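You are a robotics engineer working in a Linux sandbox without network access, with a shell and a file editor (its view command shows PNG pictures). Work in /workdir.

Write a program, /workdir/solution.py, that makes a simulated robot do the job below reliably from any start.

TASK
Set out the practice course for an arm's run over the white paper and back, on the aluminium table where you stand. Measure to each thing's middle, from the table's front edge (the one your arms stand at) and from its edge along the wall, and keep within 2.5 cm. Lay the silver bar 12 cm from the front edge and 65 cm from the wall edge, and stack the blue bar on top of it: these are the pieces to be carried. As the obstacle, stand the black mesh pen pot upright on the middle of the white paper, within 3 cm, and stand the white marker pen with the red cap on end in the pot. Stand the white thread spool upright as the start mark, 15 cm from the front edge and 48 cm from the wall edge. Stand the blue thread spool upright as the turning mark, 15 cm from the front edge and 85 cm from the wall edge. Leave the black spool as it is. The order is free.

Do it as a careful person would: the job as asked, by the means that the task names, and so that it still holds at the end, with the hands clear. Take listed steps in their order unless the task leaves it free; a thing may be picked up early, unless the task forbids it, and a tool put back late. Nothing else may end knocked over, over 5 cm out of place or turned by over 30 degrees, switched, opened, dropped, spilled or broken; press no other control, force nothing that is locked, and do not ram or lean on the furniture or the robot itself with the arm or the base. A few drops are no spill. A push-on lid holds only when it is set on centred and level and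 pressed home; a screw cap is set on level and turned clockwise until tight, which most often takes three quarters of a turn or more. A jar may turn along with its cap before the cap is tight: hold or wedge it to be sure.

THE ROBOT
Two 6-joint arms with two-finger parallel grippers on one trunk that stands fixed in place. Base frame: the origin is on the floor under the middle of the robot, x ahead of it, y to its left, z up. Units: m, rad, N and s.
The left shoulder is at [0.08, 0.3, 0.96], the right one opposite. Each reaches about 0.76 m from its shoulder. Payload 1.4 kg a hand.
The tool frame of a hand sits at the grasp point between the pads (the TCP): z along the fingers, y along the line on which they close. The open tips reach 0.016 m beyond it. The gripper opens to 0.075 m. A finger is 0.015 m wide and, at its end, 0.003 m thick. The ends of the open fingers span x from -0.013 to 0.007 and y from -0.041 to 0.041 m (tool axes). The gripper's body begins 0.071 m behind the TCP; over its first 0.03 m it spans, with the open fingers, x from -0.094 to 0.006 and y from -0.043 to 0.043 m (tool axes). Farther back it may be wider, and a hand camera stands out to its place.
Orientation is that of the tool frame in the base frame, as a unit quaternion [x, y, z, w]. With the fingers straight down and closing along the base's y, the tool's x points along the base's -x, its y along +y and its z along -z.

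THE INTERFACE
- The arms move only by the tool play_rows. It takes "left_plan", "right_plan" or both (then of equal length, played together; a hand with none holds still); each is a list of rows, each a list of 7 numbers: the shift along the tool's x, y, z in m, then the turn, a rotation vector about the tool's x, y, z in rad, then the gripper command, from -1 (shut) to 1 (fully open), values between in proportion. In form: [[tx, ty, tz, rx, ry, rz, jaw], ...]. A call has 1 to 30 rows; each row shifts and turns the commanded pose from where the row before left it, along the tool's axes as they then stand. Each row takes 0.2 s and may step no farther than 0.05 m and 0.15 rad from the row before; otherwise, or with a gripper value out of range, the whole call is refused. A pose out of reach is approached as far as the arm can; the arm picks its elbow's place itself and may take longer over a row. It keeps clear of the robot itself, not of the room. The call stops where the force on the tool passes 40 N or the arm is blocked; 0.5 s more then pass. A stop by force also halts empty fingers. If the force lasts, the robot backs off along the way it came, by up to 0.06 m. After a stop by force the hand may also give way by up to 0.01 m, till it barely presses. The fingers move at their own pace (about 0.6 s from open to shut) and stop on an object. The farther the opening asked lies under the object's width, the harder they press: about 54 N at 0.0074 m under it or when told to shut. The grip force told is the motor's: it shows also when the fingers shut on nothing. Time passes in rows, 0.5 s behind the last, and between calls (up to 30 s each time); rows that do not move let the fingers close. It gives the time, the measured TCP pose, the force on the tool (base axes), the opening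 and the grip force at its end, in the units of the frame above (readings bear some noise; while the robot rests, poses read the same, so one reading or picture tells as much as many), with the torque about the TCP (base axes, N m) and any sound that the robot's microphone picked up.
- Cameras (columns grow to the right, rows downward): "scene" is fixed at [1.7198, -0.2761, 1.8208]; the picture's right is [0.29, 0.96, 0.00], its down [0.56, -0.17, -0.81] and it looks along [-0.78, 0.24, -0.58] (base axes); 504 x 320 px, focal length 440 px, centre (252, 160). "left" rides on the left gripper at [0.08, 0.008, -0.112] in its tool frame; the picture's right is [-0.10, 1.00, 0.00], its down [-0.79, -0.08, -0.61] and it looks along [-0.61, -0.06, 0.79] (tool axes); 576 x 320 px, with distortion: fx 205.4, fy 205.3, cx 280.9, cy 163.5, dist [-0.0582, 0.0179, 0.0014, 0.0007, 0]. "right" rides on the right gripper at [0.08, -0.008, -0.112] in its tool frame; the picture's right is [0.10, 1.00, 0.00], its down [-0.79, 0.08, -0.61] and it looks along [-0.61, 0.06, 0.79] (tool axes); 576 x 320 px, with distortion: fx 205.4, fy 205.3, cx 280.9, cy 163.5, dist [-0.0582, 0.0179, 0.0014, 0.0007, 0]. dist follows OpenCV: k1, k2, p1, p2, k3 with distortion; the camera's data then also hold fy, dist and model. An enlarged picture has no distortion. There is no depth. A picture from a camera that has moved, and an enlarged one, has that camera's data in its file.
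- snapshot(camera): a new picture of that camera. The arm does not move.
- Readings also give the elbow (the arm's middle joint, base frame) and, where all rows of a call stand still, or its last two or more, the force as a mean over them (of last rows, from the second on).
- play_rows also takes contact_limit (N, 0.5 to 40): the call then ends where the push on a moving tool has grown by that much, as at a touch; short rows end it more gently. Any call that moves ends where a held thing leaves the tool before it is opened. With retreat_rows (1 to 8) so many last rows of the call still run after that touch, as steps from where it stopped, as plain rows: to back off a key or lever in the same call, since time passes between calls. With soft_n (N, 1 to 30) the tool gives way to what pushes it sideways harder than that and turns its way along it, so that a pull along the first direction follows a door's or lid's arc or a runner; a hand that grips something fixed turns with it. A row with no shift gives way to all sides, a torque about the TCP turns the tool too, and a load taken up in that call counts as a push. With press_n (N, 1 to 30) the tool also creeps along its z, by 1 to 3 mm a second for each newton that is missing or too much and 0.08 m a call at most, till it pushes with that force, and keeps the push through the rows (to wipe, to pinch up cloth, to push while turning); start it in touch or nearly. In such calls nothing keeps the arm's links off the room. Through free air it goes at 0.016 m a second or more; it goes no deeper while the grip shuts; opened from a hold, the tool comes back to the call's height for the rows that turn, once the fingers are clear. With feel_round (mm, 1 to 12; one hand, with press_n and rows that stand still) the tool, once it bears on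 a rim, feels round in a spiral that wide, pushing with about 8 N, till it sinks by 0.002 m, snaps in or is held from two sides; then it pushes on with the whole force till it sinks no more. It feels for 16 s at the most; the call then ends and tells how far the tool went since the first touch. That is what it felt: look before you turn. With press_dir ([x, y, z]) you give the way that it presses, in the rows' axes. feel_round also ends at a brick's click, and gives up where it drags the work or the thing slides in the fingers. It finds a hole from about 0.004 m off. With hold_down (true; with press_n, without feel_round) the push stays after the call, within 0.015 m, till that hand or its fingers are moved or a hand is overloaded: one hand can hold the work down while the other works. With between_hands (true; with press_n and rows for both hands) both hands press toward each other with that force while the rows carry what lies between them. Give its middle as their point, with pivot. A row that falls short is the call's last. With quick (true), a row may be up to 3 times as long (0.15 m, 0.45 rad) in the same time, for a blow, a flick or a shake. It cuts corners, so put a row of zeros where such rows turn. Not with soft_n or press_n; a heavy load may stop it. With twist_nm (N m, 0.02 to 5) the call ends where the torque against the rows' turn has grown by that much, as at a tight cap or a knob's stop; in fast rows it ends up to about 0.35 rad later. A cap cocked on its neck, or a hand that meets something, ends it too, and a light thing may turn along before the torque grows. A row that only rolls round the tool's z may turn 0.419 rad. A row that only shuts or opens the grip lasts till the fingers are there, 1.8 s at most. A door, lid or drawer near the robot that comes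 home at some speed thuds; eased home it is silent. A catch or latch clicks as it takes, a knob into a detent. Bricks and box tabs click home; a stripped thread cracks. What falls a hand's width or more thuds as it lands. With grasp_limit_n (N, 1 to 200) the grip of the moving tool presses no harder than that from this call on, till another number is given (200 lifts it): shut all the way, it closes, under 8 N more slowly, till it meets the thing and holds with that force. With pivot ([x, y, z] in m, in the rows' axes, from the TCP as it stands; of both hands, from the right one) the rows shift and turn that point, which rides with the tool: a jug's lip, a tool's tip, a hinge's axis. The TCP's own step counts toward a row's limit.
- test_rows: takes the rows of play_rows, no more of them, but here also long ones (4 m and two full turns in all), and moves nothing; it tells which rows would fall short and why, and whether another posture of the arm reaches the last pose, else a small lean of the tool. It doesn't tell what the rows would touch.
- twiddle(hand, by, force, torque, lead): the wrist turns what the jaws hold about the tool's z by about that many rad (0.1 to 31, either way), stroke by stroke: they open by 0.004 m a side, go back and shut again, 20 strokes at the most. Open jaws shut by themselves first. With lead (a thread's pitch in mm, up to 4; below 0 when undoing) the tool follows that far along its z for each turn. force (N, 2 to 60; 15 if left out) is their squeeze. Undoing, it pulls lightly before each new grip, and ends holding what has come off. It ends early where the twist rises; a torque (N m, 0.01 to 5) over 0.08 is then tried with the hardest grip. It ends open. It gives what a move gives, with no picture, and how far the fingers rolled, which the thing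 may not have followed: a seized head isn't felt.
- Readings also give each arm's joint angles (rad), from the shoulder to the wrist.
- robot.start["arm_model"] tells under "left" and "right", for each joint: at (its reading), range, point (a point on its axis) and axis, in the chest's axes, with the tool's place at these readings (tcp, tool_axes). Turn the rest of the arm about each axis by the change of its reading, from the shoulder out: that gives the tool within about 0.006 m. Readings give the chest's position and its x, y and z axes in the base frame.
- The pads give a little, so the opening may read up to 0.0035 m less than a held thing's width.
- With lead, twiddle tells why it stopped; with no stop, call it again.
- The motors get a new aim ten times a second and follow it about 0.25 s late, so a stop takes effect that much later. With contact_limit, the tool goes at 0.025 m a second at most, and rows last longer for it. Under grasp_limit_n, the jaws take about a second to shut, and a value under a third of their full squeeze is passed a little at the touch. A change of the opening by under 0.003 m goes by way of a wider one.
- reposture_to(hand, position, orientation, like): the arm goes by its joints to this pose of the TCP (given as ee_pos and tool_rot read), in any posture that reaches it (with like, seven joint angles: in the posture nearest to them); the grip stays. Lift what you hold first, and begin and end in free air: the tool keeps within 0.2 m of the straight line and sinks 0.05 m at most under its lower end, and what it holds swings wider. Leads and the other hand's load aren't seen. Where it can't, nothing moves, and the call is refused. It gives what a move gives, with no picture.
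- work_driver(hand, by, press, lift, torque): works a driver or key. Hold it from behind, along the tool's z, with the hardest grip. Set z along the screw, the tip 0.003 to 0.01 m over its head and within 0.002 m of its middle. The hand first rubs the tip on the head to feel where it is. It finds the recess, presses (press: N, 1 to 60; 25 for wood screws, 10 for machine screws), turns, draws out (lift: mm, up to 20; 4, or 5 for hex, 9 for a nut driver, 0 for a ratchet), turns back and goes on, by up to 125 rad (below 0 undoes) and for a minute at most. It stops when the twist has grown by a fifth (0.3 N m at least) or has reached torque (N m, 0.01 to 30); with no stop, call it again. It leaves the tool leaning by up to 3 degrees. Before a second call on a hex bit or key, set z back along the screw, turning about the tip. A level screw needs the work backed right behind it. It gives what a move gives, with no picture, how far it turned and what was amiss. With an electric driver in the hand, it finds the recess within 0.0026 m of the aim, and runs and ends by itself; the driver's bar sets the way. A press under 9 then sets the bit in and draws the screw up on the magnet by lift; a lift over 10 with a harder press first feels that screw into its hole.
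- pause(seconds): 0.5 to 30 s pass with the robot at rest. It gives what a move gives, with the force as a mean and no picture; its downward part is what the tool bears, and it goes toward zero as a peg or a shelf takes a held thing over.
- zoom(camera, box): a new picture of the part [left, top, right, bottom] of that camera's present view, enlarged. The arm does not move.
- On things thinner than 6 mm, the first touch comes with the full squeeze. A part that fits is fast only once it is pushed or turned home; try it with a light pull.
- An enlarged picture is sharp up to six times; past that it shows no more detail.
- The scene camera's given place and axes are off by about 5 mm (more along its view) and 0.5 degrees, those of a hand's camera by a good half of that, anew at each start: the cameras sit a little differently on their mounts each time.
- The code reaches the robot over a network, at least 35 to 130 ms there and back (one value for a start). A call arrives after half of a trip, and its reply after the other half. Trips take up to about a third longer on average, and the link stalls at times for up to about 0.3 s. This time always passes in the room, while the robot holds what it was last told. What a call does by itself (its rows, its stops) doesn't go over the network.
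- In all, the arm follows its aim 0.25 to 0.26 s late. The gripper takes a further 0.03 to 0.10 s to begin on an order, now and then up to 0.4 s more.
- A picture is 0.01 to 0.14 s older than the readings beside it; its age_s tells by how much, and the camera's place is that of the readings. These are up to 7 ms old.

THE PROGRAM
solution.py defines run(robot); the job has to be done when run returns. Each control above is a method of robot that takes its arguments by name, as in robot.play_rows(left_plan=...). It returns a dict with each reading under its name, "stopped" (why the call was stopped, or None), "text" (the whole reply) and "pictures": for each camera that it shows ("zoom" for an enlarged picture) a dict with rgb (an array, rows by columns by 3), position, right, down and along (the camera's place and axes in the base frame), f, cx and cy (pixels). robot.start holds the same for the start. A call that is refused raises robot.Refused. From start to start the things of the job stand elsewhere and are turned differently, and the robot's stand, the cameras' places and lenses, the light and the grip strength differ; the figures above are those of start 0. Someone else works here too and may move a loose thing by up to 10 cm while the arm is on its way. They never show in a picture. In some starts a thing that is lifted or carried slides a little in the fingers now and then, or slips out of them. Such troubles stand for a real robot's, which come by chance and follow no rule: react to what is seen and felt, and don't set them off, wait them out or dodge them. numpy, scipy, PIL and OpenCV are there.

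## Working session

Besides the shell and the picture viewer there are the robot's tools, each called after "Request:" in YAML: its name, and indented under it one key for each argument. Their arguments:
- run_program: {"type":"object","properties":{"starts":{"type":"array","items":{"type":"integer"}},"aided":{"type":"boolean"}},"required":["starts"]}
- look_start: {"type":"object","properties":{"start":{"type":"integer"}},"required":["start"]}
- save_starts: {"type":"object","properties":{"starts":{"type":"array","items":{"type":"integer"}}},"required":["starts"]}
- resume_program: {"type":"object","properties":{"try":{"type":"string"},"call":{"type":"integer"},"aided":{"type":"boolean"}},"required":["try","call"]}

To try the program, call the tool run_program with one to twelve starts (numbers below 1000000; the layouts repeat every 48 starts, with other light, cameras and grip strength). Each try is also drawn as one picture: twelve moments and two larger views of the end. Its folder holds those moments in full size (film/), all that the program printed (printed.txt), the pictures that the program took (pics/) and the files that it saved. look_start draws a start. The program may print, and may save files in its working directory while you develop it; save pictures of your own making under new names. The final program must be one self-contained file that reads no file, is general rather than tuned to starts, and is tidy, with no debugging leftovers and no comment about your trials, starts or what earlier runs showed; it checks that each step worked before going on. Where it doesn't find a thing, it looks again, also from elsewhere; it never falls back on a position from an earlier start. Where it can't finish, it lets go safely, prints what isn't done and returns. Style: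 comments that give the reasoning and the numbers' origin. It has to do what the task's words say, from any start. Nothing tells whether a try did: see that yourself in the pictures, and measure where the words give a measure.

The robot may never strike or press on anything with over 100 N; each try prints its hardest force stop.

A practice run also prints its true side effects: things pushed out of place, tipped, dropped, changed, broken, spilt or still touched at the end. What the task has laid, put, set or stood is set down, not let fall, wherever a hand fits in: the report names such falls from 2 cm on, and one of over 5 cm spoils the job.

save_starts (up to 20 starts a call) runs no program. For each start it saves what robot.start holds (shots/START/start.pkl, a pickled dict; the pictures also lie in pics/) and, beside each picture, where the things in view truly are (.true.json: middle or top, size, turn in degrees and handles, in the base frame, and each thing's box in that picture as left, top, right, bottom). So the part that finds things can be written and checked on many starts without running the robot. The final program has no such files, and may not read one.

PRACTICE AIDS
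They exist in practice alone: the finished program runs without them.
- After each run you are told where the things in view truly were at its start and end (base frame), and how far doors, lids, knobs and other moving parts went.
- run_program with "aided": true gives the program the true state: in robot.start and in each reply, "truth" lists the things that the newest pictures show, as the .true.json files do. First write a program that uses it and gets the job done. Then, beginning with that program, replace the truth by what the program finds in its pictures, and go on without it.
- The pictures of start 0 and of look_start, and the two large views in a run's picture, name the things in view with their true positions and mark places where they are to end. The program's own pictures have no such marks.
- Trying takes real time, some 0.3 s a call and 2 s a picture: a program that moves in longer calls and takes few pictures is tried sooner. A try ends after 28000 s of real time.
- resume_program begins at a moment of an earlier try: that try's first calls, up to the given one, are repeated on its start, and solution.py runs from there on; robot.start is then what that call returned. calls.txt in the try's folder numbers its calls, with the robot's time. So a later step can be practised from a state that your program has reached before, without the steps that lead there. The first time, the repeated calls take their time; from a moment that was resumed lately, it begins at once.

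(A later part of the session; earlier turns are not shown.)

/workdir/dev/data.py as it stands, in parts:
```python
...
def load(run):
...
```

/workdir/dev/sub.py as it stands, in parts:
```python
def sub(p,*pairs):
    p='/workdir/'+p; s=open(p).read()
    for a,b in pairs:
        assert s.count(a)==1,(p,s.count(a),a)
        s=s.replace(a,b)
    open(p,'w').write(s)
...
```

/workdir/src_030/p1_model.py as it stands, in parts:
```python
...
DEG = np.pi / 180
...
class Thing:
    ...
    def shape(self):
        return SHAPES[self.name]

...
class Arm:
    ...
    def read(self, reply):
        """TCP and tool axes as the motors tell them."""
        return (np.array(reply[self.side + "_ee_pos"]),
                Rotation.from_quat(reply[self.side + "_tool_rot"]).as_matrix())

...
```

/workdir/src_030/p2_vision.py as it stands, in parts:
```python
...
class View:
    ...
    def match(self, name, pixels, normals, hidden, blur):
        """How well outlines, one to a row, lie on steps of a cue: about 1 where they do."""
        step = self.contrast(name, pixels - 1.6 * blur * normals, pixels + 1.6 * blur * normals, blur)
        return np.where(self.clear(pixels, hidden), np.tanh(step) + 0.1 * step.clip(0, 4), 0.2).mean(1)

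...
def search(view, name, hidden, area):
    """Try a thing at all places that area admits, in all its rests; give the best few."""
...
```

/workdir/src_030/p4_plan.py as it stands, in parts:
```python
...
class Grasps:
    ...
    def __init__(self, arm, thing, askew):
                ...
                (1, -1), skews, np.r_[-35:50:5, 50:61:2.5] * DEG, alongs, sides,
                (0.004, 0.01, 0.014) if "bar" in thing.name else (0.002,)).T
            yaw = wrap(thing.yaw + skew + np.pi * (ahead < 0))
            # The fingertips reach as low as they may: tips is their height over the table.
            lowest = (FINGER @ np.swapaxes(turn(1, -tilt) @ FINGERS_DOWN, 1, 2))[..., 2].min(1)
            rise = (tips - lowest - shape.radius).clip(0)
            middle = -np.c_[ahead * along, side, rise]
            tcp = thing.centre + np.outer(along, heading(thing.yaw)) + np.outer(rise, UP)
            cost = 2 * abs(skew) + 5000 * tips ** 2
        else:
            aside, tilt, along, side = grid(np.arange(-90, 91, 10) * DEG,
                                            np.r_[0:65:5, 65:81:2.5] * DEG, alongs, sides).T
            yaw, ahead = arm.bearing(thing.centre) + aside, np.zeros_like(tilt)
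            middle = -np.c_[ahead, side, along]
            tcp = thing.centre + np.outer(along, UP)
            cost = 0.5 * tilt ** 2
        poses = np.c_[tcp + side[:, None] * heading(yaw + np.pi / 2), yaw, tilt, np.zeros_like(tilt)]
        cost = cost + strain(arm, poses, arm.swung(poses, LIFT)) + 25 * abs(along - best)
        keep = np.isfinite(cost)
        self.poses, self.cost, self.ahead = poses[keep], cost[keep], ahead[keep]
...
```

```bash
cd /workdir; sed -n '/^#32 MOVE/,/^#91 MAP/p' runs/030_start415/dbg.txt | cut -c1-190 | head -40; python3 - <<'EOF'
import pickle
L=pickle.load(open('runs/030_start415/log.pkl','rb'))
for x in L:
    if x[0]<92 and x[1] in('zoom','snapshot'):
        for t in x[3].get('truth',[]):
            if t['name']=='marker pen': print(x[0],x[1],x[3]['time'],t['centre'],t.get('yaw'))
EOF
```

```text
#32 MOVE 1s left marker(0.175,0.588,173) -> marker(0.150,0.360,0) tilt 5/5 way 1 h3
  #33 l go [0.19  0.422 1.041] y28 t10 r1 err(ahead,side,up)[0.1 1.3 0.3] [ 0.5 -0.1 -0.2] F[-1.7 -1.2 -3.2] w50.1 g0  
  #34 l go [0.377 0.219 1.035] y-101 t12 r2 err(ahead,side,up)[-0.6 -2.3  1.8] [ 0.1 -0.2  0.2] F[-4.6  1.3 -4.3] w50.1 g0  
  #35 l go [0.414 0.161 0.998] y-134 t10 r1 err(ahead,side,up)[ 1.7 -0.3  1.1] [0.1 0.3 0.3] F[-6.1  3.2 -2.4] w50.1 g0  
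  #36 l go [0.435 0.167 0.944] y-142 t5 r0 err(ahead,side,up)[0.3 2.4 3.3] [-0.3 -0.2  0.4] F[-1.2  0.2  1. ] w50.1 g0  
  #43 aim corr [ 0.7 -0.9  0. ] 2.7
  #44 l go [0.434 0.165 0.899] y-140 t5 r0 err(ahead,side,up)[-2.6  1.   1.8] [-0.6 -0.4 -0.2] F[ 2.1 -0.8  1.7] w50.1 g0  
  #45 l go [0.433 0.164 0.869] y-140 t5 r0 err(ahead,side,up)[-0.3 -0.6 -1.3] [ 0.1 -0.1 -0.1] F[0.5 1.  2.2] w50.1 g0  
  #46 l fingers 0.000 -> w0.0 grip 42.8 z0.8672 F[ 2.4 -0.2  3.5]
  #47 PEEK lowered off(ahead,side,up) [-40.2 -16.6   0.6] {'yaw': -180.0, 'tilt': 36, 'foot_top_z': [0.845, 0.872]}
  #48 l fingers 0.028 -> w28.0 grip 0.1 z0.8675 F[0.6 0.  0.8]
  #49 l fingers 0.050 -> w49.9 grip 0.0 z0.8683 F[ 0.4 -0.4  1.7]
  #50 l go [0.445 0.158 0.896] y-140 t3 r2 err(ahead,side,up)[  4.7 -11.7 -12.7] [ 0.4  1.4 -3.1] F[-1.   0.3 -1.7] w49.7 g0  
  #51 l go [0.445 0.158 0.896] y-140 t3 r2 err(ahead,side,up)[-0.3 -0.6  1. ] [ 0.2  0.1 -0.2] F[ 2.7 -0.1 -0.9] w49.7 g0  
  #52 l go [0.442 0.162 0.943] y-140 t4 r2 err(ahead,side,up)[ 0.6  1.7 -0.4] [-0.  -0.5 -0.2] F[-1.3 -0.4 -3.5] w49.7 g0  
Looking again: the fingers closed to 0.000 m on the marker
  #53 l go [0.426 0.178 0.999] y-129 t4 r2 err(ahead,side,up)[0.1 1.3 0.4] [-0.5  0.2  0.2] F[-0.2 -0.3 -2.2] w49.7 g0  
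  #54 l go [0.371 0.22  1.037] y-99 t10 r1 err(ahead,side,up)[-1.8  1.5  3.1] [0.  0.1 0.9] F[ 6.9 -3.3  2.7] w49.7 g0  
  #55 l go [0.271 0.345 1.035] y-21 t12 r1 err(ahead,side,up)[-1.3 -2.8  2. ] [ 0.   0.1 -0.7] F[3.5 0.6 3.3] w49.7 g0  
  #56 l go [0.168 0.468 1.03 ] y57 t15 r0 err(ahead,side,up)[-3.5  0.6  0.6] [-0.3  0.2 -0. ] F[ 1.2 -0.7 -0.2] w49.7 g0  
  #56 l go [0.168 0.468 1.03 ] y57 t15 r0 err(ahead,side,up)[-3.5  0.6  0.6] [-0.3  0.2 -0. ] F[ 1.2 -0.7 -0.2] w49.7 g0  
  #57 l fingers 0.075 -> w75.0 grip 0.0 z1.0302 F[-0.4 -1.7 -1.5]
  #64 l go [0.37 0.26 1.03] y-12 t15 r0 err(ahead,side,up)[-2.7  4.9 -0.6] [ 0.9 -0.1  0.5] F[-4.1  0.4 -3.5] w75.0 g0  
  #66 l go [0.43 0.31 1.03] y-58 t25 r0 err(ahead,side,up)[ 4.2 -0.1  0.7] [-0.4  0.3  0.4] F[-3.9 -1.9 -1.9] w75.0 g0  
  #68 l go [0.52 0.17 1.03] y-18 t40 r0 err(ahead,side,up)[-3.8  1.1  1.1] [-0.6 -0.3 -0.4] F[-6.8  3.  -3. ] w75.0 g0  
  #70 l go [0.39 0.12 1.03] y28 t25 r0 err(ahead,side,up)[ 2.1 -2.9 -0.4] [ 0.2  0.3 -0.2] F[-1.7  1.9 -1.5] w75.0 g0  
  #72 l go [0.39 0.06 1.03] y-33 t24 r0 err(ahead,side,up)[-2.3  2.  -1.2] [ 0.4 -0.3  0.2] F[-4.3  3.2 -2.1] w75.0 g0  
  #74 l go [0.168 0.468 1.03 ] y57 t15 r0 err(ahead,side,up)[-2.3 -4.7 -3.2] [-0.5 -0.7  0.2] F[ 0.1 -1.6 -2.7] w75.0 g0  
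  #75 r go [ 0.37 -0.26  1.03] y12 t15 r-0 err(ahead,side,up)[-1.9 -0.7  1.7] [-0.4  0.  -0.3] F[-3.8  0.1 -2.2] w74.8 g0  
  #77 r go [ 0.43 -0.31  1.03] y58 t25 r-0 err(ahead,side,up)[3.1 2.2 1.2] [ 0.7  0.1 -0.1] F[-0.3  0.1  0.2] w74.8 g0  
  #79 r go [ 0.52 -0.17  1.03] y18 t40 r-0 err(ahead,side,up)[-1.7 -1.9 -0.7] [ 0.5 -0.3  0.4] F[-4.6 -1.8 -2.6] w74.8 g0  
  #81 r go [ 0.39 -0.12  1.03] y-28 t25 r-0 err(ahead,side,up)[4.  2.4 0.4] [-0.4  0.4  0.4] F[-2.5 -2.3 -2.1] w74.8 g0  
  #83 r go [ 0.39 -0.06  1.03] y33 t24 r-0 err(ahead,side,up)[-1.4 -0.1 -0.4] [-0.8 -0.2 -0.3] F[-6.8 -4.8 -5.1] w74.8 g0  
  #85 r go [ 0.168 -0.468  1.03 ] y-57 t15 r-0 err(ahead,side,up)[ 0.5  4.1 -3.7] [ 0.6 -0.7 -0.1] F[-0.8  2.7 -2.9] w74.8 g0  
#91 MAP 22s paper(0.357,0.645) black s(0.290,0.251) blue sp(0.171,1.029) blue ba(0.344,0.434,54) white s(0.122,0.801) pot(0.387,0.921) silver (0.365,0.638,-179) marker(0.196,0.547,179) Traceback (most recent call last):
  File "<stdin>", line 6, in <module>
KeyError: 'time'
```

```bash
cd /workdir; python3 - <<'EOF'
import pickle
L=pickle.load(open('runs/030_start415/log.pkl','rb'))
for x in L:
    if x[0]<140 and x[1] in('zoom','snapshot'):
        for t in x[3].get('truth',[]):
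            if t['name']=='marker pen': print(x[0],x[1],t['centre'],t.get('yaw'),t.get('tilt'),t.get('foot_top_z'))
EOF
ls runs/030_start415/v04*
```

```text
4 snapshot [0.485, 0.159, 0.859] 173.0 0 [0.85, 0.868]
6 snapshot [0.485, 0.159, 0.859] 173.0 0 [0.85, 0.868]
8 snapshot [0.485, 0.159, 0.859] 173.0 0 [0.85, 0.868]
10 snapshot [0.485, 0.159, 0.859] 173.0 0 [0.85, 0.868]
12 snapshot [0.485, 0.159, 0.859] 173.0 0 [0.85, 0.868]
14 snapshot [0.485, 0.159, 0.859] 173.0 0 [0.85, 0.868]
17 snapshot [0.485, 0.159, 0.859] 173.0 0 [0.85, 0.868]
19 snapshot [0.485, 0.159, 0.859] 173.0 0 [0.85, 0.868]
21 snapshot [0.485, 0.159, 0.859] 173.0 0 [0.85, 0.868]
23 snapshot [0.485, 0.159, 0.859] 173.0 0 [0.85, 0.868]
25 snapshot [0.485, 0.159, 0.859] 173.0 0 [0.85, 0.868]
27 zoom [0.485, 0.159, 0.859] 173.0 0 [0.85, 0.868]
28 zoom [0.485, 0.159, 0.859] 173.0 0 [0.85, 0.868]
29 zoom [0.485, 0.159, 0.859] 173.0 0 [0.85, 0.868]
30 zoom [0.485, 0.159, 0.859] 173.0 0 [0.85, 0.868]
31 zoom [0.485, 0.159, 0.859] 173.0 0 [0.85, 0.868]
32 zoom [0.485, 0.159, 0.859] 173.0 0 [0.85, 0.868]
37 snapshot [0.485, 0.159, 0.859] 173.0 0 [0.85, 0.868]
38 zoom [0.485, 0.159, 0.859] 173.0 0 [0.85, 0.868]
39 zoom [0.485, 0.159, 0.859] 173.0 0 [0.85, 0.868]
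40 zoom [0.485, 0.159, 0.859] 173.0 0 [0.85, 0.868]
41 zoom [0.485, 0.159, 0.859] 173.0 0 [0.85, 0.868]
42 zoom [0.485, 0.159, 0.859] 173.0 0 [0.85, 0.868]
43 zoom [0.485, 0.159, 0.859] 173.0 0 [0.85, 0.868]
47 snapshot [0.505, 0.201, 0.858] -180.0 36 [0.845, 0.872]
58 zoom [0.505, 0.201, 0.858] -180.0 36 [0.845, 0.872]
59 zoom [0.505, 0.201, 0.858] -180.0 36 [0.845, 0.872]
60 zoom [0.505, 0.201, 0.858] -180.0 36 [0.845, 0.872]
61 zoom [0.505, 0.201, 0.858] -180.0 36 [0.845, 0.872]
62 zoom [0.505, 0.201, 0.858] -180.0 36 [0.845, 0.872]
63 zoom [0.505, 0.201, 0.858] -180.0 36 [0.845, 0.872]
65 snapshot [0.505, 0.201, 0.858] -180.0 36 [0.845, 0.872]
67 snapshot [0.505, 0.201, 0.858] -180.0 36 [0.845, 0.872]
69 snapshot [0.505, 0.201, 0.858] -180.0 36 [0.845, 0.872]
71 snapshot [0.505, 0.201, 0.858] -180.0 36 [0.845, 0.872]
73 snapshot [0.505, 0.201, 0.858] -180.0 36 [0.845, 0.872]
76 snapshot [0.505, 0.201, 0.858] -180.0 36 [0.845, 0.872]
78 snapshot [0.505, 0.201, 0.858] -180.0 36 [0.845, 0.872]
80 snapshot [0.505, 0.201, 0.858] -180.0 36 [0.845, 0.872]
82 snapshot [0.505, 0.201, 0.858] -180.0 36 [0.845, 0.872]
84 snapshot [0.505, 0.201, 0.858] -180.0 36 [0.845, 0.872]
86 zoom [0.505, 0.201, 0.858] -180.0 36 [0.845, 0.872]
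87 zoom [0.505, 0.201, 0.858] -180.0 36 [0.845, 0.872]
88 zoom [0.505, 0.201, 0.858] -180.0 36 [0.845, 0.872]
89 zoom [0.505, 0.201, 0.858] -180.0 36 [0.845, 0.872]
90 zoom [0.505, 0.201, 0.858] -180.0 36 [0.845, 0.872]
91 zoom [0.505, 0.201, 0.858] -180.0 36 [0.845, 0.872]
95 snapshot [0.505, 0.201, 0.858] -180.0 36 [0.845, 0.872]
96 zoom [0.505, 0.201, 0.858] -180.0 36 [0.845, 0.872]
97 zoom [0.505, 0.201, 0.858] -180.0 36 [0.845, 0.872]
98 zoom [0.505, 0.201, 0.858] -180.0 36 [0.845, 0.872]
99 zoom [0.505, 0.201, 0.858] -180.0 36 [0.845, 0.872]
100 zoom [0.505, 0.201, 0.858] -180.0 36 [0.845, 0.872]
101 zoom [0.505, 0.201, 0.858] -180.0 36 [0.845, 0.872]
105 snapshot [0.498, 0.245, 0.861] -133.0 57 [0.844, 0.878]
111 zoom [0.454, 0.387, 0.885] 0.0 57 [0.869, 0.9]
112 zoom [0.454, 0.387, 0.885] 0.0 57 [0.869, 0.9]
113 zoom [0.454, 0.387, 0.885] 0.0 57 [0.869, 0.9]
114 zoom [0.454, 0.387, 0.885] 0.0 57 [0.869, 0.9]
115 zoom [0.454, 0.387, 0.885] 0.0 57 [0.869, 0.9]
116 zoom [0.454, 0.387, 0.885] 0.0 57 [0.869, 0.9]
117 snapshot [0.454, 0.387, 0.885] 0.0 57 [0.869, 0.9]
123 snapshot [0.449, 0.386, 0.86] -1.0 57 [0.844, 0.876]
134 zoom [0.448, 0.386, 0.858] 0.0 54 [0.844, 0.872]
135 zoom [0.448, 0.386, 0.858] 0.0 54 [0.844, 0.872]
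136 zoom [0.448, 0.386, 0.858] 0.0 54 [0.844, 0.872]
137 zoom [0.448, 0.386, 0.858] 0.0 54 [0.844, 0.872]
138 zoom [0.448, 0.386, 0.858] 0.0 54 [0.844, 0.872]
139 zoom [0.448, 0.386, 0.858] 0.0 54 [0.844, 0.872]
runs/030_start415/v043_scene.jpg
runs/030_start415/v047_left.jpg
```

```bash
cd /workdir; python3 - <<'EOF'
import re,glob,numpy as np
rows=[]
for run in sorted(glob.glob('runs/02[0-6]_*')+glob.glob('runs/030_*')):
    try: T=open(run+'/dbg.txt').read()
    except Exception: continue
    for blk in re.split(r'\n(?=#\d+ MOVE)',T)[1:]:
        m=re.match(r'#(\d+) MOVE \S+ (\w+) ([a-z ]+)\(([-\d.]+),([-\d.]+),([-\d]+)',blk)
        if not m: continue
        i=blk.find('fingers 0.000')
        if i<0: continue
        g=re.findall(r'go \[\s*(\S+)\s+(\S+)\s+(\S+?)\s*\] y(\S+) t(\S+)',blk[:i])[-1]
        sk=(float(g[3])-float(m[6])+90)%180-90
        fail='fingers closed' in blk
        pk=re.search(r'PEEK gripped off\(ahead,side,up\) \[(.*?)\]',blk)
        if abs(sk)>8 or fail: rows.append((run[5:],m[1],m[3],round(sk),g[4],'FAIL' if fail else '',pk and pk[1], 'slip' if 'left the tool' in blk else ''))
for r in sorted(rows,key=lambda r:(r[2],abs(r[3]))): print(*r)
EOF
```

```text
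026_start200 270 blue ba 0 25 FAIL None 
023_start104 204 blue ba 1 20 FAIL None 
023_start108 124 blue ba 15 40   1.8 -1.1  1.6 slip
025_start214 126 blue ba -15 40  -2.2  2.  -0.8 
026_start204 131 blue ba 15 40   0.9 -1.   2.9 
030_start392 127 blue ba -15 53  -0.8  1.9  3.5 
023_start104 151 blue ba -16 53  2.  1.  1.3 
023_start113 125 blue ba -16 53  -5.1 -0.6  2.1 
026_start200 148 blue ba -16 53  1.5 2.4 1.3 
023_start117 198 blue ba 29 40  -0.1 -4.5  2.9 
023_start116 128 blue ba 30 50  -12.1 -19.9  -1.6 
030_start406 126 blue ba -30 40  -0.7 -0.5  0.6 
026_start213 128 blue ba 31 40  -0.2 -4.9 -0.3 
023_start96 153 blue ba 46 50  -15.6 -16.5  -2.9 
025_start192 128 blue ba 46 50  -15.1 -16.   -1.  
023_start112 326 marker -1 15 FAIL None 
022_start18 32 marker -15 5  None 
023_start108 32 marker 15 5   1.2 -0.8  0.4 
025_start198 66 marker 15 30   0.3 -2.1  1.  
025_start210 33 marker -15 5   0.3 -0.5  2.1 
026_start204 32 marker 15 5  -0.4 -1.1  1.9 
026_start216 35 marker 15 35   1.1 -1.4  1.  
023_start98 396 marker -16 53   3.7 -2.1  1.  
024_start156 32 marker 16 5  None 
030_start400 75 marker 16 10   1.1 -2.7 -0.9 
023_start103 35 marker -30 5  -1.1  0.8  0.6 
023_start116 32 marker -30 5  -0.3 -0.9  2.  
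025_start193 32 marker 30 5  -64.4   6.6  -0.1 
025_start203 32 marker 30 5   0.1 -2.5  1.  
026_start199 32 marker -30 5   0.8 -0.3  1.2 
030_start385 34 marker 30 5   1.2 -0.4  1.6 
023_start112 32 marker 31 5  -3.8 -8.9 -1.  
023_start98 32 marker 31 45  -3.5 -1.9  1.3 
024_start146 32 marker 31 40  None 
024_start160 35 marker 31 5  None 
026_start208 32 marker 31 0  1.2 4.4 2.3 
025_start214 32 marker 45 5  -21.3 -24.9   0.5 
025_start217 32 marker -45 35  -25.7  32.9  -0.4 
030_start409 32 marker -45 30  -28.4  27.5   6.1 
023_start115 31 marker 46 15  -25.2 -30.2   3.2 
026_start218 32 marker -46 30  -24.2  29.5  -0.4 
030_start403 36 marker 46 15  -20.6 -15.7  -1.1 
026_start211 32 marker 47 15 FAIL None 
030_start406 32 marker 47 5  -25.3 -24.1   3.  
030_start415 32 marker 47 5 FAIL None 
030_start415 91 marker 48 10  -27.1 -36.3   1.8 
023_start96 35 marker 49 15  -24.8 -20.2   0.9 
025_start192 32 marker 49 10  -30.2 -32.2   1.5 
```

```bash
cd /workdir; python3 - <<'EOF'
import pickle
for run,n in(('026_start211',100),):
  L=pickle.load(open(f'runs/{run}/log.pkl','rb')); last=None
  for x in L:
    if x[0]<n and x[1] in('zoom','snapshot'):
        for t in x[3].get('truth',[]):
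            if t['name']=='marker pen' and t['centre']!=last: print(x[0],x[1],t['centre'],t.get('yaw'),t.get('tilt')); last=t['centre']
EOF
sed -n '/^#32 MOVE/,/Looking/p' runs/026_start211/dbg.txt | cut -c1-170; python3 dev/story.py 026_start211 | cut -c1-200 | head -8; cat src/p2_vision.py
```

```text
4 snapshot [0.44, 0.238, 0.859] -159.0 0
46 snapshot [0.433, 0.305, 0.86] -171.0 72
#32 MOVE 0s left marker(0.135,0.546,-159) -> marker(0.120,0.360,22) tilt 15/15 way 1 h3
  #33 l go [0.331 0.3   1.035] y-65 t17 err(ahead,side,up)[-1.9  1.7  0.8] [ 0.1 -0.2] F[-5.1  0.4 -4.8] w49.9 g0  
  #34 l go [0.386 0.253 0.999] y-103 t15 err(ahead,side,up)[ 0.  -1.5  0.7] [0.4 0.5] F[-3.4  0.9 -1.1] w49.9 g0  
  #35 l go [0.393 0.23  0.944] y-114 t15 err(ahead,side,up)[-0.2  1.8  4.6] [-0.1 -0.3] F[-0.4  0.5  0.7] w49.9 g0  
  #42 aim corr [ 4.5 -2.   0. ] 2.0
  #43 l go [0.395 0.222 0.899] y-112 t15 err(ahead,side,up)[-1.3  0.7 -1.9] [-0.6 -0.3] F[0.8 0.9 2. ] w49.9 g0  
  #44 l go [0.394 0.219 0.869] y-112 t15 err(ahead,side,up)[-0.3  0.   0.9] [ 0.1 -0.1] F[-4.4  0.  -0.4] w49.9 g0  
  #45 l fingers 0.000 -> w0.1 grip 43.3 z0.8694 F[-0.6 -0.4  2. ]
  #46 PEEK lowered off(ahead,side,up) [-56.7 -32.9   1. ] {'yaw': -171.0, 'tilt': 72, 'foot_top_z': [0.847, 0.873]}
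  #47 l fingers 0.014 -> w14.0 grip 0.0 z0.8692 F[ 0.9 -0.1  0.8]
  #48 l fingers 0.050 -> w50.0 grip 0.0 z0.8692 F[0.1 0.6 1. ]
  #49 l go [0.4   0.217 0.897] y-112 t14 err(ahead,side,up)[ 1.4 -3.  -8.3] [-0.   0.8] F[ 0.6  1.  -1.8] w50.0 g0  
  #50 l go [0.4   0.217 0.897] y-112 t14 err(ahead,side,up)[0.3 0.4 0.2] [ 0.1 -0.2] F[ 0.9  0.2 -1.4] w50.0 g0  
  #51 l go [0.397 0.228 0.944] y-112 t15 err(ahead,side,up)[ 1.1 -0.3 -0.1] [ 0.2 -0.3] F[-3.7  0.6 -4.1] w50.0 g0  
Looking again: the fingers closed to 0.000 m on the marker
== 026_start211
#32 MAP 17s paper(0.364,0.626) black s(0.284,0.235) blue sp(0.210,1.024) blue ba(0.292,0.412,36) marker(0.135,0.546,-159) white s(0.139,0.847) pot(0.350,0.839) silver (0.366,0.635,-178) 
#32 MOVE 0s left marker(0.135,0.546,-159) -> marker(0.120,0.360,22) tilt 15/15 way 1 h3
Looking again: the fingers closed to 0.000 m on the marker
#89 MAP 10s marker(0.126,0.479,-170) 
#89 MOVE 1s left marker(0.126,0.479,-170) -> marker(0.120,0.300,90) tilt 5/5 way 1 h3
    low -0.7; #136 MAP 0s blue sp(0.211,1.023) marker(0.113,0.302,90) pot(0.349,0.838) 
#136 MOVE 0s left silver (0.366,0.634,-178) -> silver (0.120,0.650,-1) tilt 45/45 way 1 h3


# ---------------------------------------------------------------------------- pictures

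# The step across an outline that counts as a full match, for each colour cue.
FULL_CONTRAST = {"red": 0.2, "blue": 0.15, "navy": 0.2, "dark": 0.35, "paper": 0.12, "any": 0.12}

# Convex pieces of the gripper, in tool axes, measured in enlarged scene pictures.  A finger is a
# three-cornered plate; its corners are (x, thickness outward from its inner face, z).
FINGER = np.array([(x, y * thick, z) for x, z, thick in (
    (0.0076, 0.016, 0.003), (-0.005, 0.016, 0.003), (-0.047, -0.035, 0.013),
    (0.0076, -0.071, 0.029), (-0.094, -0.05, 0.029), (-0.094, -0.071, 0.029)) for y in (0, 1)])
PALM = grid((-0.094, 0.008), (-0.05, 0.05), (-0.11, -0.058))
BEHIND_PALM = [grid((-0.08, 0), (-0.035, 0.035), (-0.2, -0.1)),         # the gripper's motor
               grid((-0.14, -0.08), (-0.035, 0.035), (-0.225, -0.13)),  # the wrist's motor
               grid((0, 0.1), (-0.02, 0.02), (-0.135, -0.105))]         # the camera on its stalk


def fingers(opening):
    return [(FINGER + [0, opening / 2, 0]) * [1, side, 1] for side in (-1, 1)]


def arm_pieces(arm, readings):
    """Convex pieces that enclose an arm and its hand."""
    tcp, axes = arm.true(*arm.read(readings))
    joints = arm.links(arm.inverse(tcp, axes)[0])
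    hand = [*fingers(readings[arm.side + "_grip_width"]), PALM, *BEHIND_PALM]
    links = [np.vstack([cuboid(0.07, 0.07, 0.07) + end for end in link])
             for link in zip(joints, joints[1:])]
    return [piece @ axes.T + tcp for piece in hand] + links


def sample(image, pixels):
    """Interpolated values of an image at an array of (column, row) pairs."""
    flat = pixels.reshape(-1, 2).astype(np.float32)
    padded = np.resize(flat, (len(flat) // 1024 + 1, 1024, 2))    # remap wants a 2-D block
    values = cv2.remap(image, padded, None, cv2.INTER_LINEAR, borderMode=cv2.BORDER_REPLICATE)
    return values.reshape(-1, *image.shape[2:])[:len(flat)].reshape(
        pixels.shape[:-1] + image.shape[2:])


def outline(corners, eye, count):
    """Evenly spaced points on a convex solid's outline as seen from eye, with its tangents."""
    rays = corners - eye
    ahead = unit(rays.mean(0))
    across = unit(np.cross(ahead, np.eye(3)[np.abs(ahead).argmin()]))
    flat = rays @ np.stack([across, np.cross(ahead, across)], 1) / (rays @ ahead)[:, None]
    hull = cv2.convexHull(flat.astype(np.float32), returnPoints=False)[:, 0]
    hull = np.r_[hull, hull[0]]
    walked = np.r_[0, np.cumsum(np.linalg.norm(np.diff(flat[hull], axis=0), axis=1))]
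    stops = (np.arange(count) + 0.5) / count * walked[-1]
    side = np.searchsorted(walked, stops) - 1
    share = (stops - walked[side]) / (walked[side + 1] - walked[side])
    along = corners[hull[side + 1]] - corners[hull[side]]
    return corners[hull[side]] + share[:, None] * along, unit(along)


class View:
    """A picture with its camera.  place and axes are the best known; given holds the told ones."""

    def __init__(self, picture):
        self.rgb = np.asarray(picture["rgb"], np.float32)
        self.size = np.array(self.rgb.shape[1::-1])
        axes = np.stack([picture["right"], picture["down"], picture["along"]], 1)
        self.given = np.array(picture["position"], float), Rotation.from_matrix(axes).as_matrix()
        self.place, self.axes = self.given
        self.focal = np.array([picture["f"], picture.get("fy", picture["f"])])
        self.middle = np.array([picture["cx"], picture["cy"]])
        self.distortion = picture.get("dist")
        self.blind = np.zeros(self.rgb.shape[:2], np.uint8)
        self.cues = {}

    def cue(self, name, blur=0.7):
        """A map of how red, blue, dark or paper-like the picture is.

        All are ratios, so that exposure drops out, and only their steps are used, so that a
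        colour cast drops out too.  12 grey levels are added to calm the grain in the dark.
        """
        if (name, blur) not in self.cues and blur > 0.7:
            self.cues[name, blur] = cv2.GaussianBlur(self.cue(name), (0, 0), blur)
        elif (name, blur) not in self.cues:
            image = cv2.GaussianBlur(self.rgb, (0, 0), 0.7) + 12
            red, green, blue = image.transpose(2, 0, 1)
            if name == "red":       # orange and yellow have far more green than blue
                values = np.maximum(red - green - np.abs(green - blue), 0) / (red + green)
            elif name == "blue":
                values = np.maximum((blue - red) / (blue + red), -0.05)
            elif name == "navy":    # blue where it is lit, black where it is not
                values = self.cue("blue") + 0.4 * self.cue("dark")
            elif name == "dark":
                values = -np.log(red + green + blue)
            elif name == "paper":   # lighter than the table, and bluer even than its glare
                values = 2 * np.log(blue / green) + 0.5 * np.log(green)
            else:
                values = np.log(image) / np.sqrt(3, dtype=np.float32)
            self.cues[name, blur] = values
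        return self.cues[name, blur]

    def contrast(self, name, inside, outside, blur=0.7):
        """The step of a cue from pixels inside an outline to pixels outside; 1 is a full match."""
        step = sample(self.cue(name, blur), inside) - sample(self.cue(name, blur), outside)
        return (np.linalg.norm(step, axis=-1) if name == "any" else step) / FULL_CONTRAST[name]

    def match(self, name, pixels, normals, hidden, blur):
        """How well outlines, one to a row, lie on steps of a cue: about 1 where they do."""
        step = self.contrast(name, pixels - 1.6 * blur * normals, pixels + 1.6 * blur * normals, blur)
        return np.where(self.clear(pixels, hidden), np.tanh(step) + 0.1 * step.clip(0, 4), 0.2).mean(1)

    def pixels(self, points, place=None, axes=None):
        if place is None:
            place, axes = self.place, self.axes
        local = (points - place) @ axes
        flat = local[..., :2] / np.maximum(local[..., 2:], 1e-3)
        if self.distortion is not None:     # OpenCV's model, held steady outside the picture
            k1, k2, p1, p2, k3 = self.distortion
            x, y = flat[..., 0], flat[..., 1]
            r2 = np.minimum(x * x + y * y, 4)
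            gain = 1 + r2 * (k1 + r2 * (k2 + r2 * k3))
            flat = np.stack([x * gain + 2 * p1 * x * y + p2 * (r2 + 2 * x * x),
                             y * gain + p1 * (r2 + 2 * y * y) + 2 * p2 * x * y], -1)
        return flat * self.focal + self.middle

    def in_front(self, points):
        return ((points - self.place) @ self.axes[:, 2]).min() > 0.015

    def clear(self, pixels, hidden):
        """Whether pixels lie in the picture and are not marked in hidden."""
        return ((pixels > 1) & (pixels < self.size - 2)).all(-1) & (sample(hidden, pixels) == 0)

    def cover(self, mask, corners, grow):
        """Mark a convex solid in mask, with grow pixels to spare."""
        if self.in_front(corners):
            hull = cv2.convexHull(np.clip(self.pixels(corners), -3000, 3000).astype(np.float32))
            hull = np.round(hull).astype(np.int32)
            cv2.fillConvexPoly(mask, hull, 1)
            cv2.polylines(mask, [hull], True, 1, 2 * grow + 1)

    def hidden_by(self, others, behind=None):
        """Mask of the pixels that are blind or show other things (those before behind, if given)."""
        mask = self.blind.copy()
        for other in others:
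            nearer = behind is None or behind.name == "paper" or (
                np.linalg.norm(other.centre - self.place) < np.linalg.norm(behind.centre - self.place))
            if nearer and other.name != "paper":
                self.cover(mask, other.corners(), 1)
        return mask

    def traced(self, corners, count):
        """Points on a solid's outline, their pixels and the outward normals there."""
        points, tangents = outline(corners, self.place, count)
        pixels = self.pixels(points)
        normals = unit(self.pixels(points + 1e-4 * tangents) - pixels)[:, ::-1] * [1, -1]
        normals *= np.sign(((pixels - pixels.mean(0)) * normals).sum())
        return points, pixels, normals


class HandView(View):
    """A hand camera's picture, with the readings that it was taken at."""

    def __init__(self, picture, arm, reply):
        super().__init__(picture)
        self.arm = arm
        self.tcp, tool = arm.read(reply)
        self.angles = arm.inverse(self.tcp, tool)[0]
        self.mounted = tool.T @ (self.place - self.tcp), tool.T @ self.axes
        # The mount is up to 3 mm off, which is 6 pixels at the fingers.
        for piece in fingers(reply[arm.side + "_grip_width"]) + [PALM]:
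            self.cover(self.blind, piece @ tool.T + self.tcp, 6)
        self.place, self.axes = self.camera(arm.offsets, arm.shift, arm.mount)

    def camera(self, offsets, shift, mount):
        """The camera's place and axes, if the arm has these errors."""
        tcp, tool = self.arm.forward(self.angles + offsets)
        return (tcp + shift + tool @ (self.mounted[0] + mount[3:]),
                tool @ rotation(mount[:3]) @ self.mounted[1])


def tiles(view):
    """Boxes of the scene picture that cover the workplace, enlarged to about 1.4 mm a pixel."""
    points = grid(np.arange(0.25, 0.92, 0.03), np.arange(-0.52, 0.86, 0.03), (TABLE_Z, TABLE_Z + 0.12))
    pixels = view.pixels(points)
    pixels = pixels[view.clear(pixels, view.blind)]
    depth = np.mean((points - view.place) @ view.axes[:, 2])
    size = view.size / min(6, depth / view.focal[0] / 0.0014)
    low, high, overlap = pixels.min(0), pixels.max(0), 0.12 * size
    counts = np.ceil((high - low - overlap) / (size - overlap)).astype(int)
    corners = grid(*map(np.linspace, low, high - size, counts)).clip(0, view.size - size)
    return [np.r_[corner, corner + size].tolist() for corner in corners
            if (abs(pixels - corner - size / 2) < (size - overlap) / 2).all(1).any()]


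def stitch(pictures):
    """One picture from equally enlarged ones.  Their exposures differ, so the seams are faded."""
    middles = np.array([[p["cx"], p["cy"]] for p in pictures])
    middle = middles.max(0)
    height, width = pictures[0]["rgb"].shape[:2]
    size = tuple(np.ceil(middle - middles.min(0) + [width, height]).astype(int))
    rows, columns = np.ogrid[:height, :width]
    fade = (np.minimum(rows + 1, height - rows).clip(0, 30)
            * np.minimum(columns + 1, width - columns).clip(0, 30))[..., None]
    total = 0
    for picture, own in zip(pictures, middles):
        scale = pictures[0]["f"] / picture["f"]
        weighed = np.dstack([picture["rgb"] * fade, fade]).astype(np.float32)
        total = total + cv2.warpAffine(weighed, np.c_[scale * np.eye(2), middle - scale * own], size)
    view = View({**pictures[0], "cx": middle[0], "cy": middle[1],
                 "rgb": total[..., :3] / np.maximum(total[..., 3:], 1e-3)})
    view.blind = cv2.dilate((total[..., 3] < 0.5).astype(np.uint8), np.ones((13, 13), np.uint8))
    return view


# ---------------------------------------------------------------------------- finding things

@dataclass
class Edges:
    """Edges found for a thing's outline: its points (own axes), and pixels and normals seen."""
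    points: np.ndarray
    pixels: np.ndarray
    normals: np.ndarray
    support: float      # share of the visible outline that has an edge right at it
    visible: float      # share of the outline that is in view

    def misfit(self, view, thing, place=None, axes=None):
        """How many pixels each edge lies off the outline."""
        points = self.points @ thing.axes.T + thing.centre
        return ((view.pixels(points, place, axes) - self.pixels) * self.normals).sum(1)


def find_edges(view, thing, hidden, reach):
    """Seek the thing's edges across its expected outline, up to reach pixels either way."""
    found, supports, visibles = [(np.zeros((0, 3)), np.zeros((0, 2)), np.zeros((0, 2)))], [], []
    for cue, corners, count in thing.parts():
        if not view.in_front(corners):
            visibles.append(0.0)
            continue
        points, pixels, normals = view.traced(corners, count)
        # A camera's error changes an outline's size by up to 3 %, which counts on large ones.
        slack = 0.015 * np.ptp(pixels, axis=0).clip(0, 200).mean()
        steps = np.arange(-reach - slack, reach + slack, 0.5)
        across = normals[:, None]
        line = pixels[:, None] + steps[:, None] * across
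        strength = view.contrast(cue, line - across, line + across)
        best = (strength.clip(0, 3) * np.exp(-0.5 * (steps / steps[0]) ** 2)).argmax(1)
        best = best.clip(1, len(steps) - 2)
        rows = np.arange(count)
        for _ in range(2):      # the nearness weight must not pull the edge off its crest
            best += np.sign(strength[rows, best + 1] - strength[rows, best - 1]).astype(int) * (
                np.maximum(strength[rows, best + 1], strength[rows, best - 1]) > strength[rows, best])
            best = best.clip(1, len(steps) - 2)
        before, peak, after = (strength[rows, best + i] for i in (-1, 0, 1))
        offset = steps[best] + (0.25 * (after - before)
                                / np.maximum(2 * peak - before - after, 1e-6)).clip(-0.5, 0.5)
        edge = pixels + offset[:, None] * normals
        visible = view.clear(pixels, hidden) & view.clear(edge + normals, hidden)
        good = visible & (peak > 0.3) & (peak >= np.maximum(before, after))
        found.append(((points[good] - thing.centre) @ thing.axes, edge[good], normals[good]))
        visibles.append(visible.mean())
        supports.append((good & (np.abs(offset) < 1.5 + slack)).mean())
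    return Edges(*map(np.vstack, zip(*found)), sum(supports) / max(sum(visibles), 1e-6),
                 float(np.mean(visibles)))


@dataclass
class Fit:
    """A thing as fitted to pictures."""
    thing: Thing
    support: float      # share of the visible outline that has an edge right at it
    visible: float      # how much outline is in view: 1 for each picture that shows all of it

    @property
    def trust(self):
        """From 0 to 1; a thing that is mostly hidden is trusted less."""
        return self.support * min(1.0, self.visible / 0.5)

    @property
    def evidence(self):
        """For choosing among fits: by chance alone, edges support up to half of an outline."""
        return self.visible * (self.support - 0.5)


def slide(views, masks, thing, reaches):
    """Slide and turn a thing till its outline lies on the edges found within so many pixels."""
    # The weak pull on the step holds whatever the pictures leave free, like a spool's yaw.
    # A lone hand camera may be a few millimetres too high or low, so the height gives a little.
    spread = np.array([0.02, 0.02, 0.3, 0.003 if isinstance(views[0], HandView) else 1e-5])
    for reach in reaches:
        found = [find_edges(view, thing, mask, reach) for view, mask in zip(views, masks)]
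        seen = [(view, edges) for view, edges in zip(views, found) if len(edges.points) >= 10]
        if not seen:
            break

        def residuals(scaled):
            moved = thing.shifted(*scaled * spread)
            return np.concatenate([edges.misfit(view, moved) for view, edges in seen] + [scaled])

        fit = least_squares(residuals, np.zeros(4), loss="cauchy", f_scale=max(0.8, reach / 4))
        thing = thing.shifted(*fit.x * spread)
    visible = sum(edges.visible for edges in found)
    return Fit(thing, sum(edges.support * edges.visible for edges in found) / max(visible, 1e-6), visible)


def refine(views, thing, others):
    """The best fit near a thing's supposed place.  A wide search comes second, as it can stray."""
    masks = [view.hidden_by(others, thing) for view in views]
    near = slide(views, masks, thing, (4, 3, 3))
    if near.support > 0.9:
        return near
    return max(near, slide(views, masks, thing, (9, 6, 4, 3, 3)), key=lambda fit: fit.support)


def search(view, name, hidden, area):
    """Try a thing at all places that area admits, in all its rests; give the best few."""
    shape = SHAPES[name]
    spacing, blur, turn_step = (0.008, 4, 4 * DEG) if name == "paper" else (0.004, 1.5, 7.5 * DEG)
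    places = grid(np.arange(0.2, 0.95, spacing), np.arange(-0.6, 0.8, spacing), [TABLE_Z])
    places = places[area(places)]
    places = places[view.clear(view.pixels(places), view.blind * 0) & ((places - view.place) @ view.axes[:, 2] > 0.05)]
    if len(places) == 0:
        return []
    # Skip the places where the thing's first part would not stand out from its surroundings.
    cue, spot = shape.parts[0][:2]
    width = np.sort(np.ptp(spot, axis=0))[1] * view.focal[0] / np.linalg.norm(
        places.mean(0) - view.place)
    lively = view.cue(cue, round(width / 5, 1)) - view.cue(cue, round(width, 1))
    lively = (lively > 0.25 * FULL_CONTRAST[cue]).astype(np.uint8) * (view.blind == 0)
    # An outline changes little while the thing stays within a cell of 0.2 m.
    cells = np.floor(places / 0.2).astype(int) @ [1, 100, 0]
    shifts, tried = places * [1, 1, 0], []
    for lean in shape.rests:
        for yaw in np.arange(0, shape.period, turn_step) if lean or name == "paper" else [0.0]:
            parts = resting(name, (0, 0), yaw, lean).parts()
            likely = view.clear(view.pixels(shifts + parts[0][1].mean(0)), 1 - lively)
            for cell in np.unique(cells[likely]):
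                batch = shifts[likely & (cells == cell)]
                score = 0
                for cue, corners, count in parts:
                    points, _, normals = view.traced(corners + batch.mean(0), count // 2)
                    pixels = view.pixels(points + (batch - batch.mean(0))[:, None])
                    score = score + view.match(cue, pixels, normals, hidden, blur)
                tried.append((score.max(), resting(name, batch[score.argmax()], yaw, lean)))
    picks = []
    for _, thing in sorted(tried, key=lambda pair: -pair[0]):
        if len(picks) < 8 and not any(
                pick.lean == thing.lean and pick.away(thing) < 0.01
                and abs(wrap(pick.yaw - thing.yaw)) < 0.2 for pick in picks):
            picks.append(thing)
    return picks


def locate(views, name, others, expected, area):
    """Find a thing where it is expected, or else in area, if one is given.  None if it is not seen."""
    def fitted(guess, views=views):
        fit = refine(views, guess, others)
        if on_top(fit.thing):   # a single view tells no heights
            possible = len(views) > 1 or any(bears(other, fit.thing) for other in others)
        else:                   # two things cannot share a place: a like outline there is the other's
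            possible = not any(fit.thing.away(other) < 0.7 * (guess.shape.radius + other.shape.radius)
                               for other in others if "paper" not in (name, other.name) and not rides(other))
        # Seen from one side, a half-hidden standing thing can pass for a toppled one.
        return replace(fit, support=possible * fit.support - 0.1 * (guess.lean != guess.shape.rests[0]))

    fits = []
    if expected and expected.lean in expected.shape.rests:
        fit = fitted(expected)
        # A long thing's sides fit just as well when it has slid lengthwise; only its ends tell.
        for slid in (-0.02, 0.02) if expected.lying and fit.support < 0.85 else ():
            rival = fitted(expected.shifted(*slid * heading(expected.yaw)[:2]))
            fit = rival if rival.trust > fit.trust + 0.08 else fit
        if fit.trust >= 0.7:
            return fit.thing
        fits.append(fit)
    for view in views if area else ():
        found = [fitted(guess, [view]) for guess in search(view, name, view.hidden_by(others), area)]
        for fit in sorted((fit for fit in found if fit.trust > 0.5), key=lambda fit: -fit.evidence)[:3]:
            guess = resting(name, fit.thing.centre, fit.thing.yaw, fit.thing.lean)
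            fits.append(fitted(guess))
            if name == "blue bar":      # it would look the same from here if it lay on the other bar
                sight = view.place - guess.centre
                fits.append(fitted(replace(guess, centre=guess.centre + 2 * guess.shape.radius * sight / sight[2])))
    fits = [fit for fit in fits if area and fit.trust >= 0.58]
    return max(fits, key=lambda fit: fit.evidence).thing if fits else None


def marker_in_pot(view, pot):
    """The marker as it leans on the pot's rim, known by its cap, or None."""
    tried = []
    for yaw, lean, aside in grid(np.arange(0, 360, 10) * DEG, np.arange(5, 36, 6) * DEG, (-0.012, 0, 0.012)):
        marker = Thing("marker", pot.centre, yaw, lean)
        inside = np.sqrt((pot.shape.radius - 0.011) ** 2 - aside ** 2)
        at_rim = pot.centre + turn(2, yaw) @ [inside, aside, pot.shape.length / 2]
        over_middle = 0.092 / np.cos(lean) - marker.shape.length / 2    # the pot is 92 mm deep for it
        marker = replace(marker, centre=at_rim - over_middle * marker.axes[:, 2])
        cue, cap, count = marker.parts()[0]
        if view.in_front(cap):
            _, pixels, normals = view.traced(cap, count)
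            tried.append((view.match(cue, pixels[None], normals, view.blind, 1.0)[0], marker))
    score, marker = max(tried, key=lambda pair: pair[0], default=(0, None))
    return marker if score > 0.6 else None
```

```bash
cd /workdir; cat src/p3_calib.py; awk 'length>110{print FILENAME": "FNR": "length}' src/*.py
```

```text
# ---------------------------------------------------------------------------- calibration

MID_REACH = np.array([0.0, 0.6, 1.5, 1.0, np.pi / 2, 0.0])

# The errors to be expected, after the robot's description.  The scene camera: 0.5 degrees and
# 5 mm, more along its view.  An arm: its joints (2 to 6 degrees in all, most of it in the
# wrist), its shift, and its camera on the mount, which is half as far off as the scene camera.
SCENE_SPREAD = np.r_[[0.5 * DEG] * 3, 0.006, 0.006, 0.012]
ARM_SPREAD = np.r_[np.array([0.5, 0.6, 1.3, 2.0, 1.5, 2.5]) * DEG, [0.03] * 3, [0.3 * DEG] * 3, [0.003] * 3]


def slide_edges(view, thing, hidden, reach):
    """Like find_edges for a camera that is far off: slide the outline over the picture whole."""
    if not view.in_front(thing.corners()):
        return None
    traces = [(cue, *view.traced(corners, count // 2)) for cue, corners, count in thing.parts()]
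    shifts = grid(*[np.arange(-reach, reach + 1, 2.0)] * 2)
    scores = np.mean([view.match(cue, pixels + shifts[:, None], normals, hidden, 1.5)
                      for cue, _, pixels, normals in traces], 0)
    points, pixels, normals = (np.vstack([trace[i] for trace in traces]) for i in (1, 2, 3))
    pixels = pixels + shifts[scores.argmax()]
    return Edges((points - thing.centre) @ thing.axes, pixels, normals, scores.max(),
                 view.clear(pixels, hidden).mean())


def adjust(scene, hands, arms, things, sightings, tolerance):
    """Fit the scene camera, the arms' errors and the things' places to all sightings at once.

    A sighting is (view, name, edges).  Edges that stay more than about tolerance pixels off
    lose their say, so that a wrong match or a thing that has been moved does no harm.
    """
    names = list(things)
    seen = {view: [(names.index(name), edges) for other, name, edges in sightings if other is view]
            for view in [scene] + hands}
    spread = np.r_[SCENE_SPREAD, ARM_SPREAD, ARM_SPREAD, [0.05, 0.05, 0.2] * len(names)]

    def unpack(scaled):
        values = scaled * spread
        place, axes = scene.given
        cameras = {scene: (place + axes @ values[3:6], axes @ rotation(values[:3]))}
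        errors = {arm: np.split(row, [6, 9]) for arm, row in zip(arms, values[6:36].reshape(2, -1))}
        cameras.update({view: view.camera(*errors[view.arm]) for view in hands})
        return cameras, errors, [things[name].shifted(*step)
                                 for name, step in zip(names, values[36:].reshape(-1, 3))]

    def residuals(scaled):
        cameras, errors, moved = unpack(scaled)
        frames = [(thing.axes.T, thing.centre) for thing in moved]
        misfits = []
        for view, found in seen.items():
            if found:
                points = np.vstack([edges.points @ frames[i][0] + frames[i][1] for i, edges in found])
                off = view.pixels(points, *cameras[view]) - np.vstack([e.pixels for _, e in found])
                misfits.append((off * np.vstack([e.normals for _, e in found])).sum(1))
        misfit = np.concatenate(misfits) / tolerance
        # However the joints are off, the fingertips are within 3 mm of their reading at mid reach.
        tips = [arm.forward(MID_REACH + errors[arm][0])[0] + errors[arm][1] - arm.forward(MID_REACH)[0]
                for arm in arms]
        # Neighbouring edges share their errors, so each counts for less than one.
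        return np.r_[0.3 * np.sign(misfit) * np.sqrt(np.log1p(misfit ** 2)),
                     np.ravel(tips) / 0.003, scaled]

    place, axes = scene.given
    start = np.r_[Rotation.from_matrix(axes.T @ scene.axes).as_rotvec(), (scene.place - place) @ axes,
                  np.ravel([np.r_[arm.offsets, arm.shift, arm.mount] for arm in arms]),
                  np.zeros(3 * len(names))]
    cameras, errors, moved = unpack(least_squares(residuals, start / spread, max_nfev=12).x)
    for view, (place, axes) in cameras.items():
        view.place, view.axes = place, axes
    for arm in arms:
        arm.offsets, arm.shift, arm.mount = errors[arm]
    return dict(zip(names, moved))


def calibrate(scene, hands, arms, things):
    """Bring all pictures to agree, from coarse to fine.  Gives the things and the sightings."""
    # At first a thing may show 50 pixels off: 5 degrees of the hand and 35 mm of the map.
    for reach, tolerance in ((50, 12), (20, 5), (6, 2), (3, 1.2)):
        sightings = []
        for view in [scene] + hands:
            for name, thing in things.items():
                hidden = view.hidden_by([other for other in things.values() if other is not thing], thing)
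                if reach < 10 or view is scene:
                    edges = find_edges(view, thing, hidden, min(reach, 4))
                    good = edges.support > 0.5 and edges.visible > 0.25
                else:
                    edges = slide_edges(view, thing, view.blind, reach)
                    good = edges and edges.support > 0.7 and edges.visible > 0.6
                if good:
                    sightings.append((view, name, edges))
        things = adjust(scene, hands, arms, things, sightings, tolerance)
    return things, sightings


def edge_profile(view, hidden, table, across, offsets, span):
    """How strong a step the picture shows along lines parallel to an edge of the table.

    across is 0 for the front edge and 1 for the wall edge; the lines lie offsets inside it and
    run over span.  Steps are averaged over 20 mm with their sign, to calm the grain, and are
    capped, so that a short bright thing counts for less than a long faint edge.
    """
    along = np.arange(*span, 0.02)[:, None] + np.arange(0, 0.02, 0.004)
    sides = []
    for shift in (-0.003, 0.003):
        pair = [offsets[:, None, None] + shift, along]
        sides.append(view.pixels(table.point(pair[across], pair[1 - across])))
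    clear = (view.clear(sides[0], hidden) & view.clear(sides[1], hidden)).all(-1)
    step = (sample(view.cue("any"), sides[0]) - sample(view.cue("any"), sides[1])).mean(2)
    strength = np.linalg.norm(step, axis=-1).clip(0, 0.12)
    return (strength * clear).sum(1) / np.maximum(clear.sum(1), 5)


def first_crest(offsets, profile):
    """The innermost edge in a profile that runs outward: the table top itself is plain."""
    risen = np.flatnonzero(profile > max(0.025, 0.45 * profile.max()))
    if len(risen) == 0 or risen[0] == 0:
        return None
    crest = np.s_[risen[0]:risen[0] + 10]
    return np.average(offsets[crest], weights=(profile[crest] / profile[crest].max()) ** 4)


def find_table(corner_view, scene, things):
    """The table's front and wall edges, or None if the corner is not to be seen.

    The left hand's camera looks at the corner from the same side every time and finds both
    edges safely.  The scene camera, which shares its errors with the map, then sharpens them.
    """
    table = Table(np.array([0.34, 0.72, TABLE_Z]), 0.0)    # the middle of the range searched
    for view, reach, spans in ((corner_view, 0.15, [(0.1, 0.4), (0.04, 0.24)]),
                               (scene, 0.022, [(0.05, 1.1), (0.02, 0.24)])):
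        offsets = np.arange(reach, -reach, -0.001)
        for across, span in enumerate(spans):
            hidden = view.hidden_by(things.values())
            if view is scene:
                for box in feeder_corners(table):
                    view.cover(hidden, box, 0)
            turns = np.arange(-2, 2.1, 0.1) * DEG if view is scene and across == 0 else [0.0]
            turned = [replace(table, yaw=table.yaw + angle) for angle in turns]
            profiles = [edge_profile(view, hidden, each, across, offsets, span) for each in turned]
            best = np.argmax([np.sum(profile ** 4) for profile in profiles])
            offset = first_crest(offsets, profiles[best])
            if offset is not None:
                table = replace(turned[best], corner=turned[best].point(*np.eye(2)[across] * offset))
            elif view is corner_view:
                return None
    return table
src/p2_vision.py: 317: 119
src/p2_vision.py: 379: 116
```

```bash
cd /workdir; python3 - <<'EOF'
import sys; sys.path.insert(0,'dev')
from sub import *
sub('src/p4_plan.py',
('''            cost = 2 * abs(skew) + 5000 * tips ** 2
''','''            cost = 2 * abs(skew) + 5000 * tips ** 2
            # Far askew, one finger meets the thing 20 mm on, and at its end would squeeze it out.
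            cost[(abs(skew) > 40 * DEG) & (abs(along) > shape.length / 2 - 0.02)] = np.inf
'''))
EOF
(timeout 560 python3 dev/mc.py 0 110 > /tmp/mc_a.txt 2>&1 &) ; D=1 timeout 560 python3 dev/mc.py 110 200 > /tmp/mc_b.txt 2>&1; sleep 5; wc -l /tmp/mc_?.txt; grep -h FAIL /tmp/mc_?.txt | cut -c1-400; cat /tmp/mc_?.txt | awk '{print $3}' | sort -n | uniq -c; cat /tmp/mc_?.txt | awk '{print $4}' | sort -n | uniq -c
```

```text
  109 /tmp/mc_a.txt
   90 /tmp/mc_b.txt
  199 total
106 FAIL 6 3s [0.312 0.794] blue bar(0.34,0.36,-63) :: L:mam*(0.12,0.33,-22) t-10 sk30 | L:sib t45 | L:whs t20 | L:pop t50 | R:bls t20 | L:mam t10
122 FAIL 8 6s [0.362 0.794] blue bar(0.32,0.40,98) :: L:mam*(0.09,0.36,45) t10 sk30 | L:sib t53 | !white spool(0.10,0.88) | L:whs t30 | R:pop*(0.12,0.81) t45 | L:pop t55 | R:bls t25 | L:mam t15
139 FAIL 7 2s [0.312 0.644] blue bar(0.34,0.35,97) :: !marker(0.14,0.62,93) | L:mam*(0.15,0.36,0) t0 sk-15 | R:sib t53 | L:whs t30 | R:pop t55 | R:bls t15 | L:mam t15
171 FAIL 6 2s [0.362 0.744] silver bar(0.44,0.69,2) blue bar(0.32,0.41,-39) :: L:mam*(0.09,0.36,45) t20 | !silver bar(0.44,0.69,2) | L:whs t35 | L:pop t70 | R:bls t20 | L:mam t10
192 FAIL 7 3s [0.362 0.794] blue bar(0.34,0.42,-84) :: L:mam*(0.09,0.36,45) t45 sk15 | L:sib t53 | L:whs t25 | !pot(0.23,0.81) | L:pop t60 | R:bls t25 | L:mam t15
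      8 6
     67 7
     89 8
     34 9
      1 10
      1 0s
    175 1s
     16 2s
      4 3s
      2 4s
      1 6s
```

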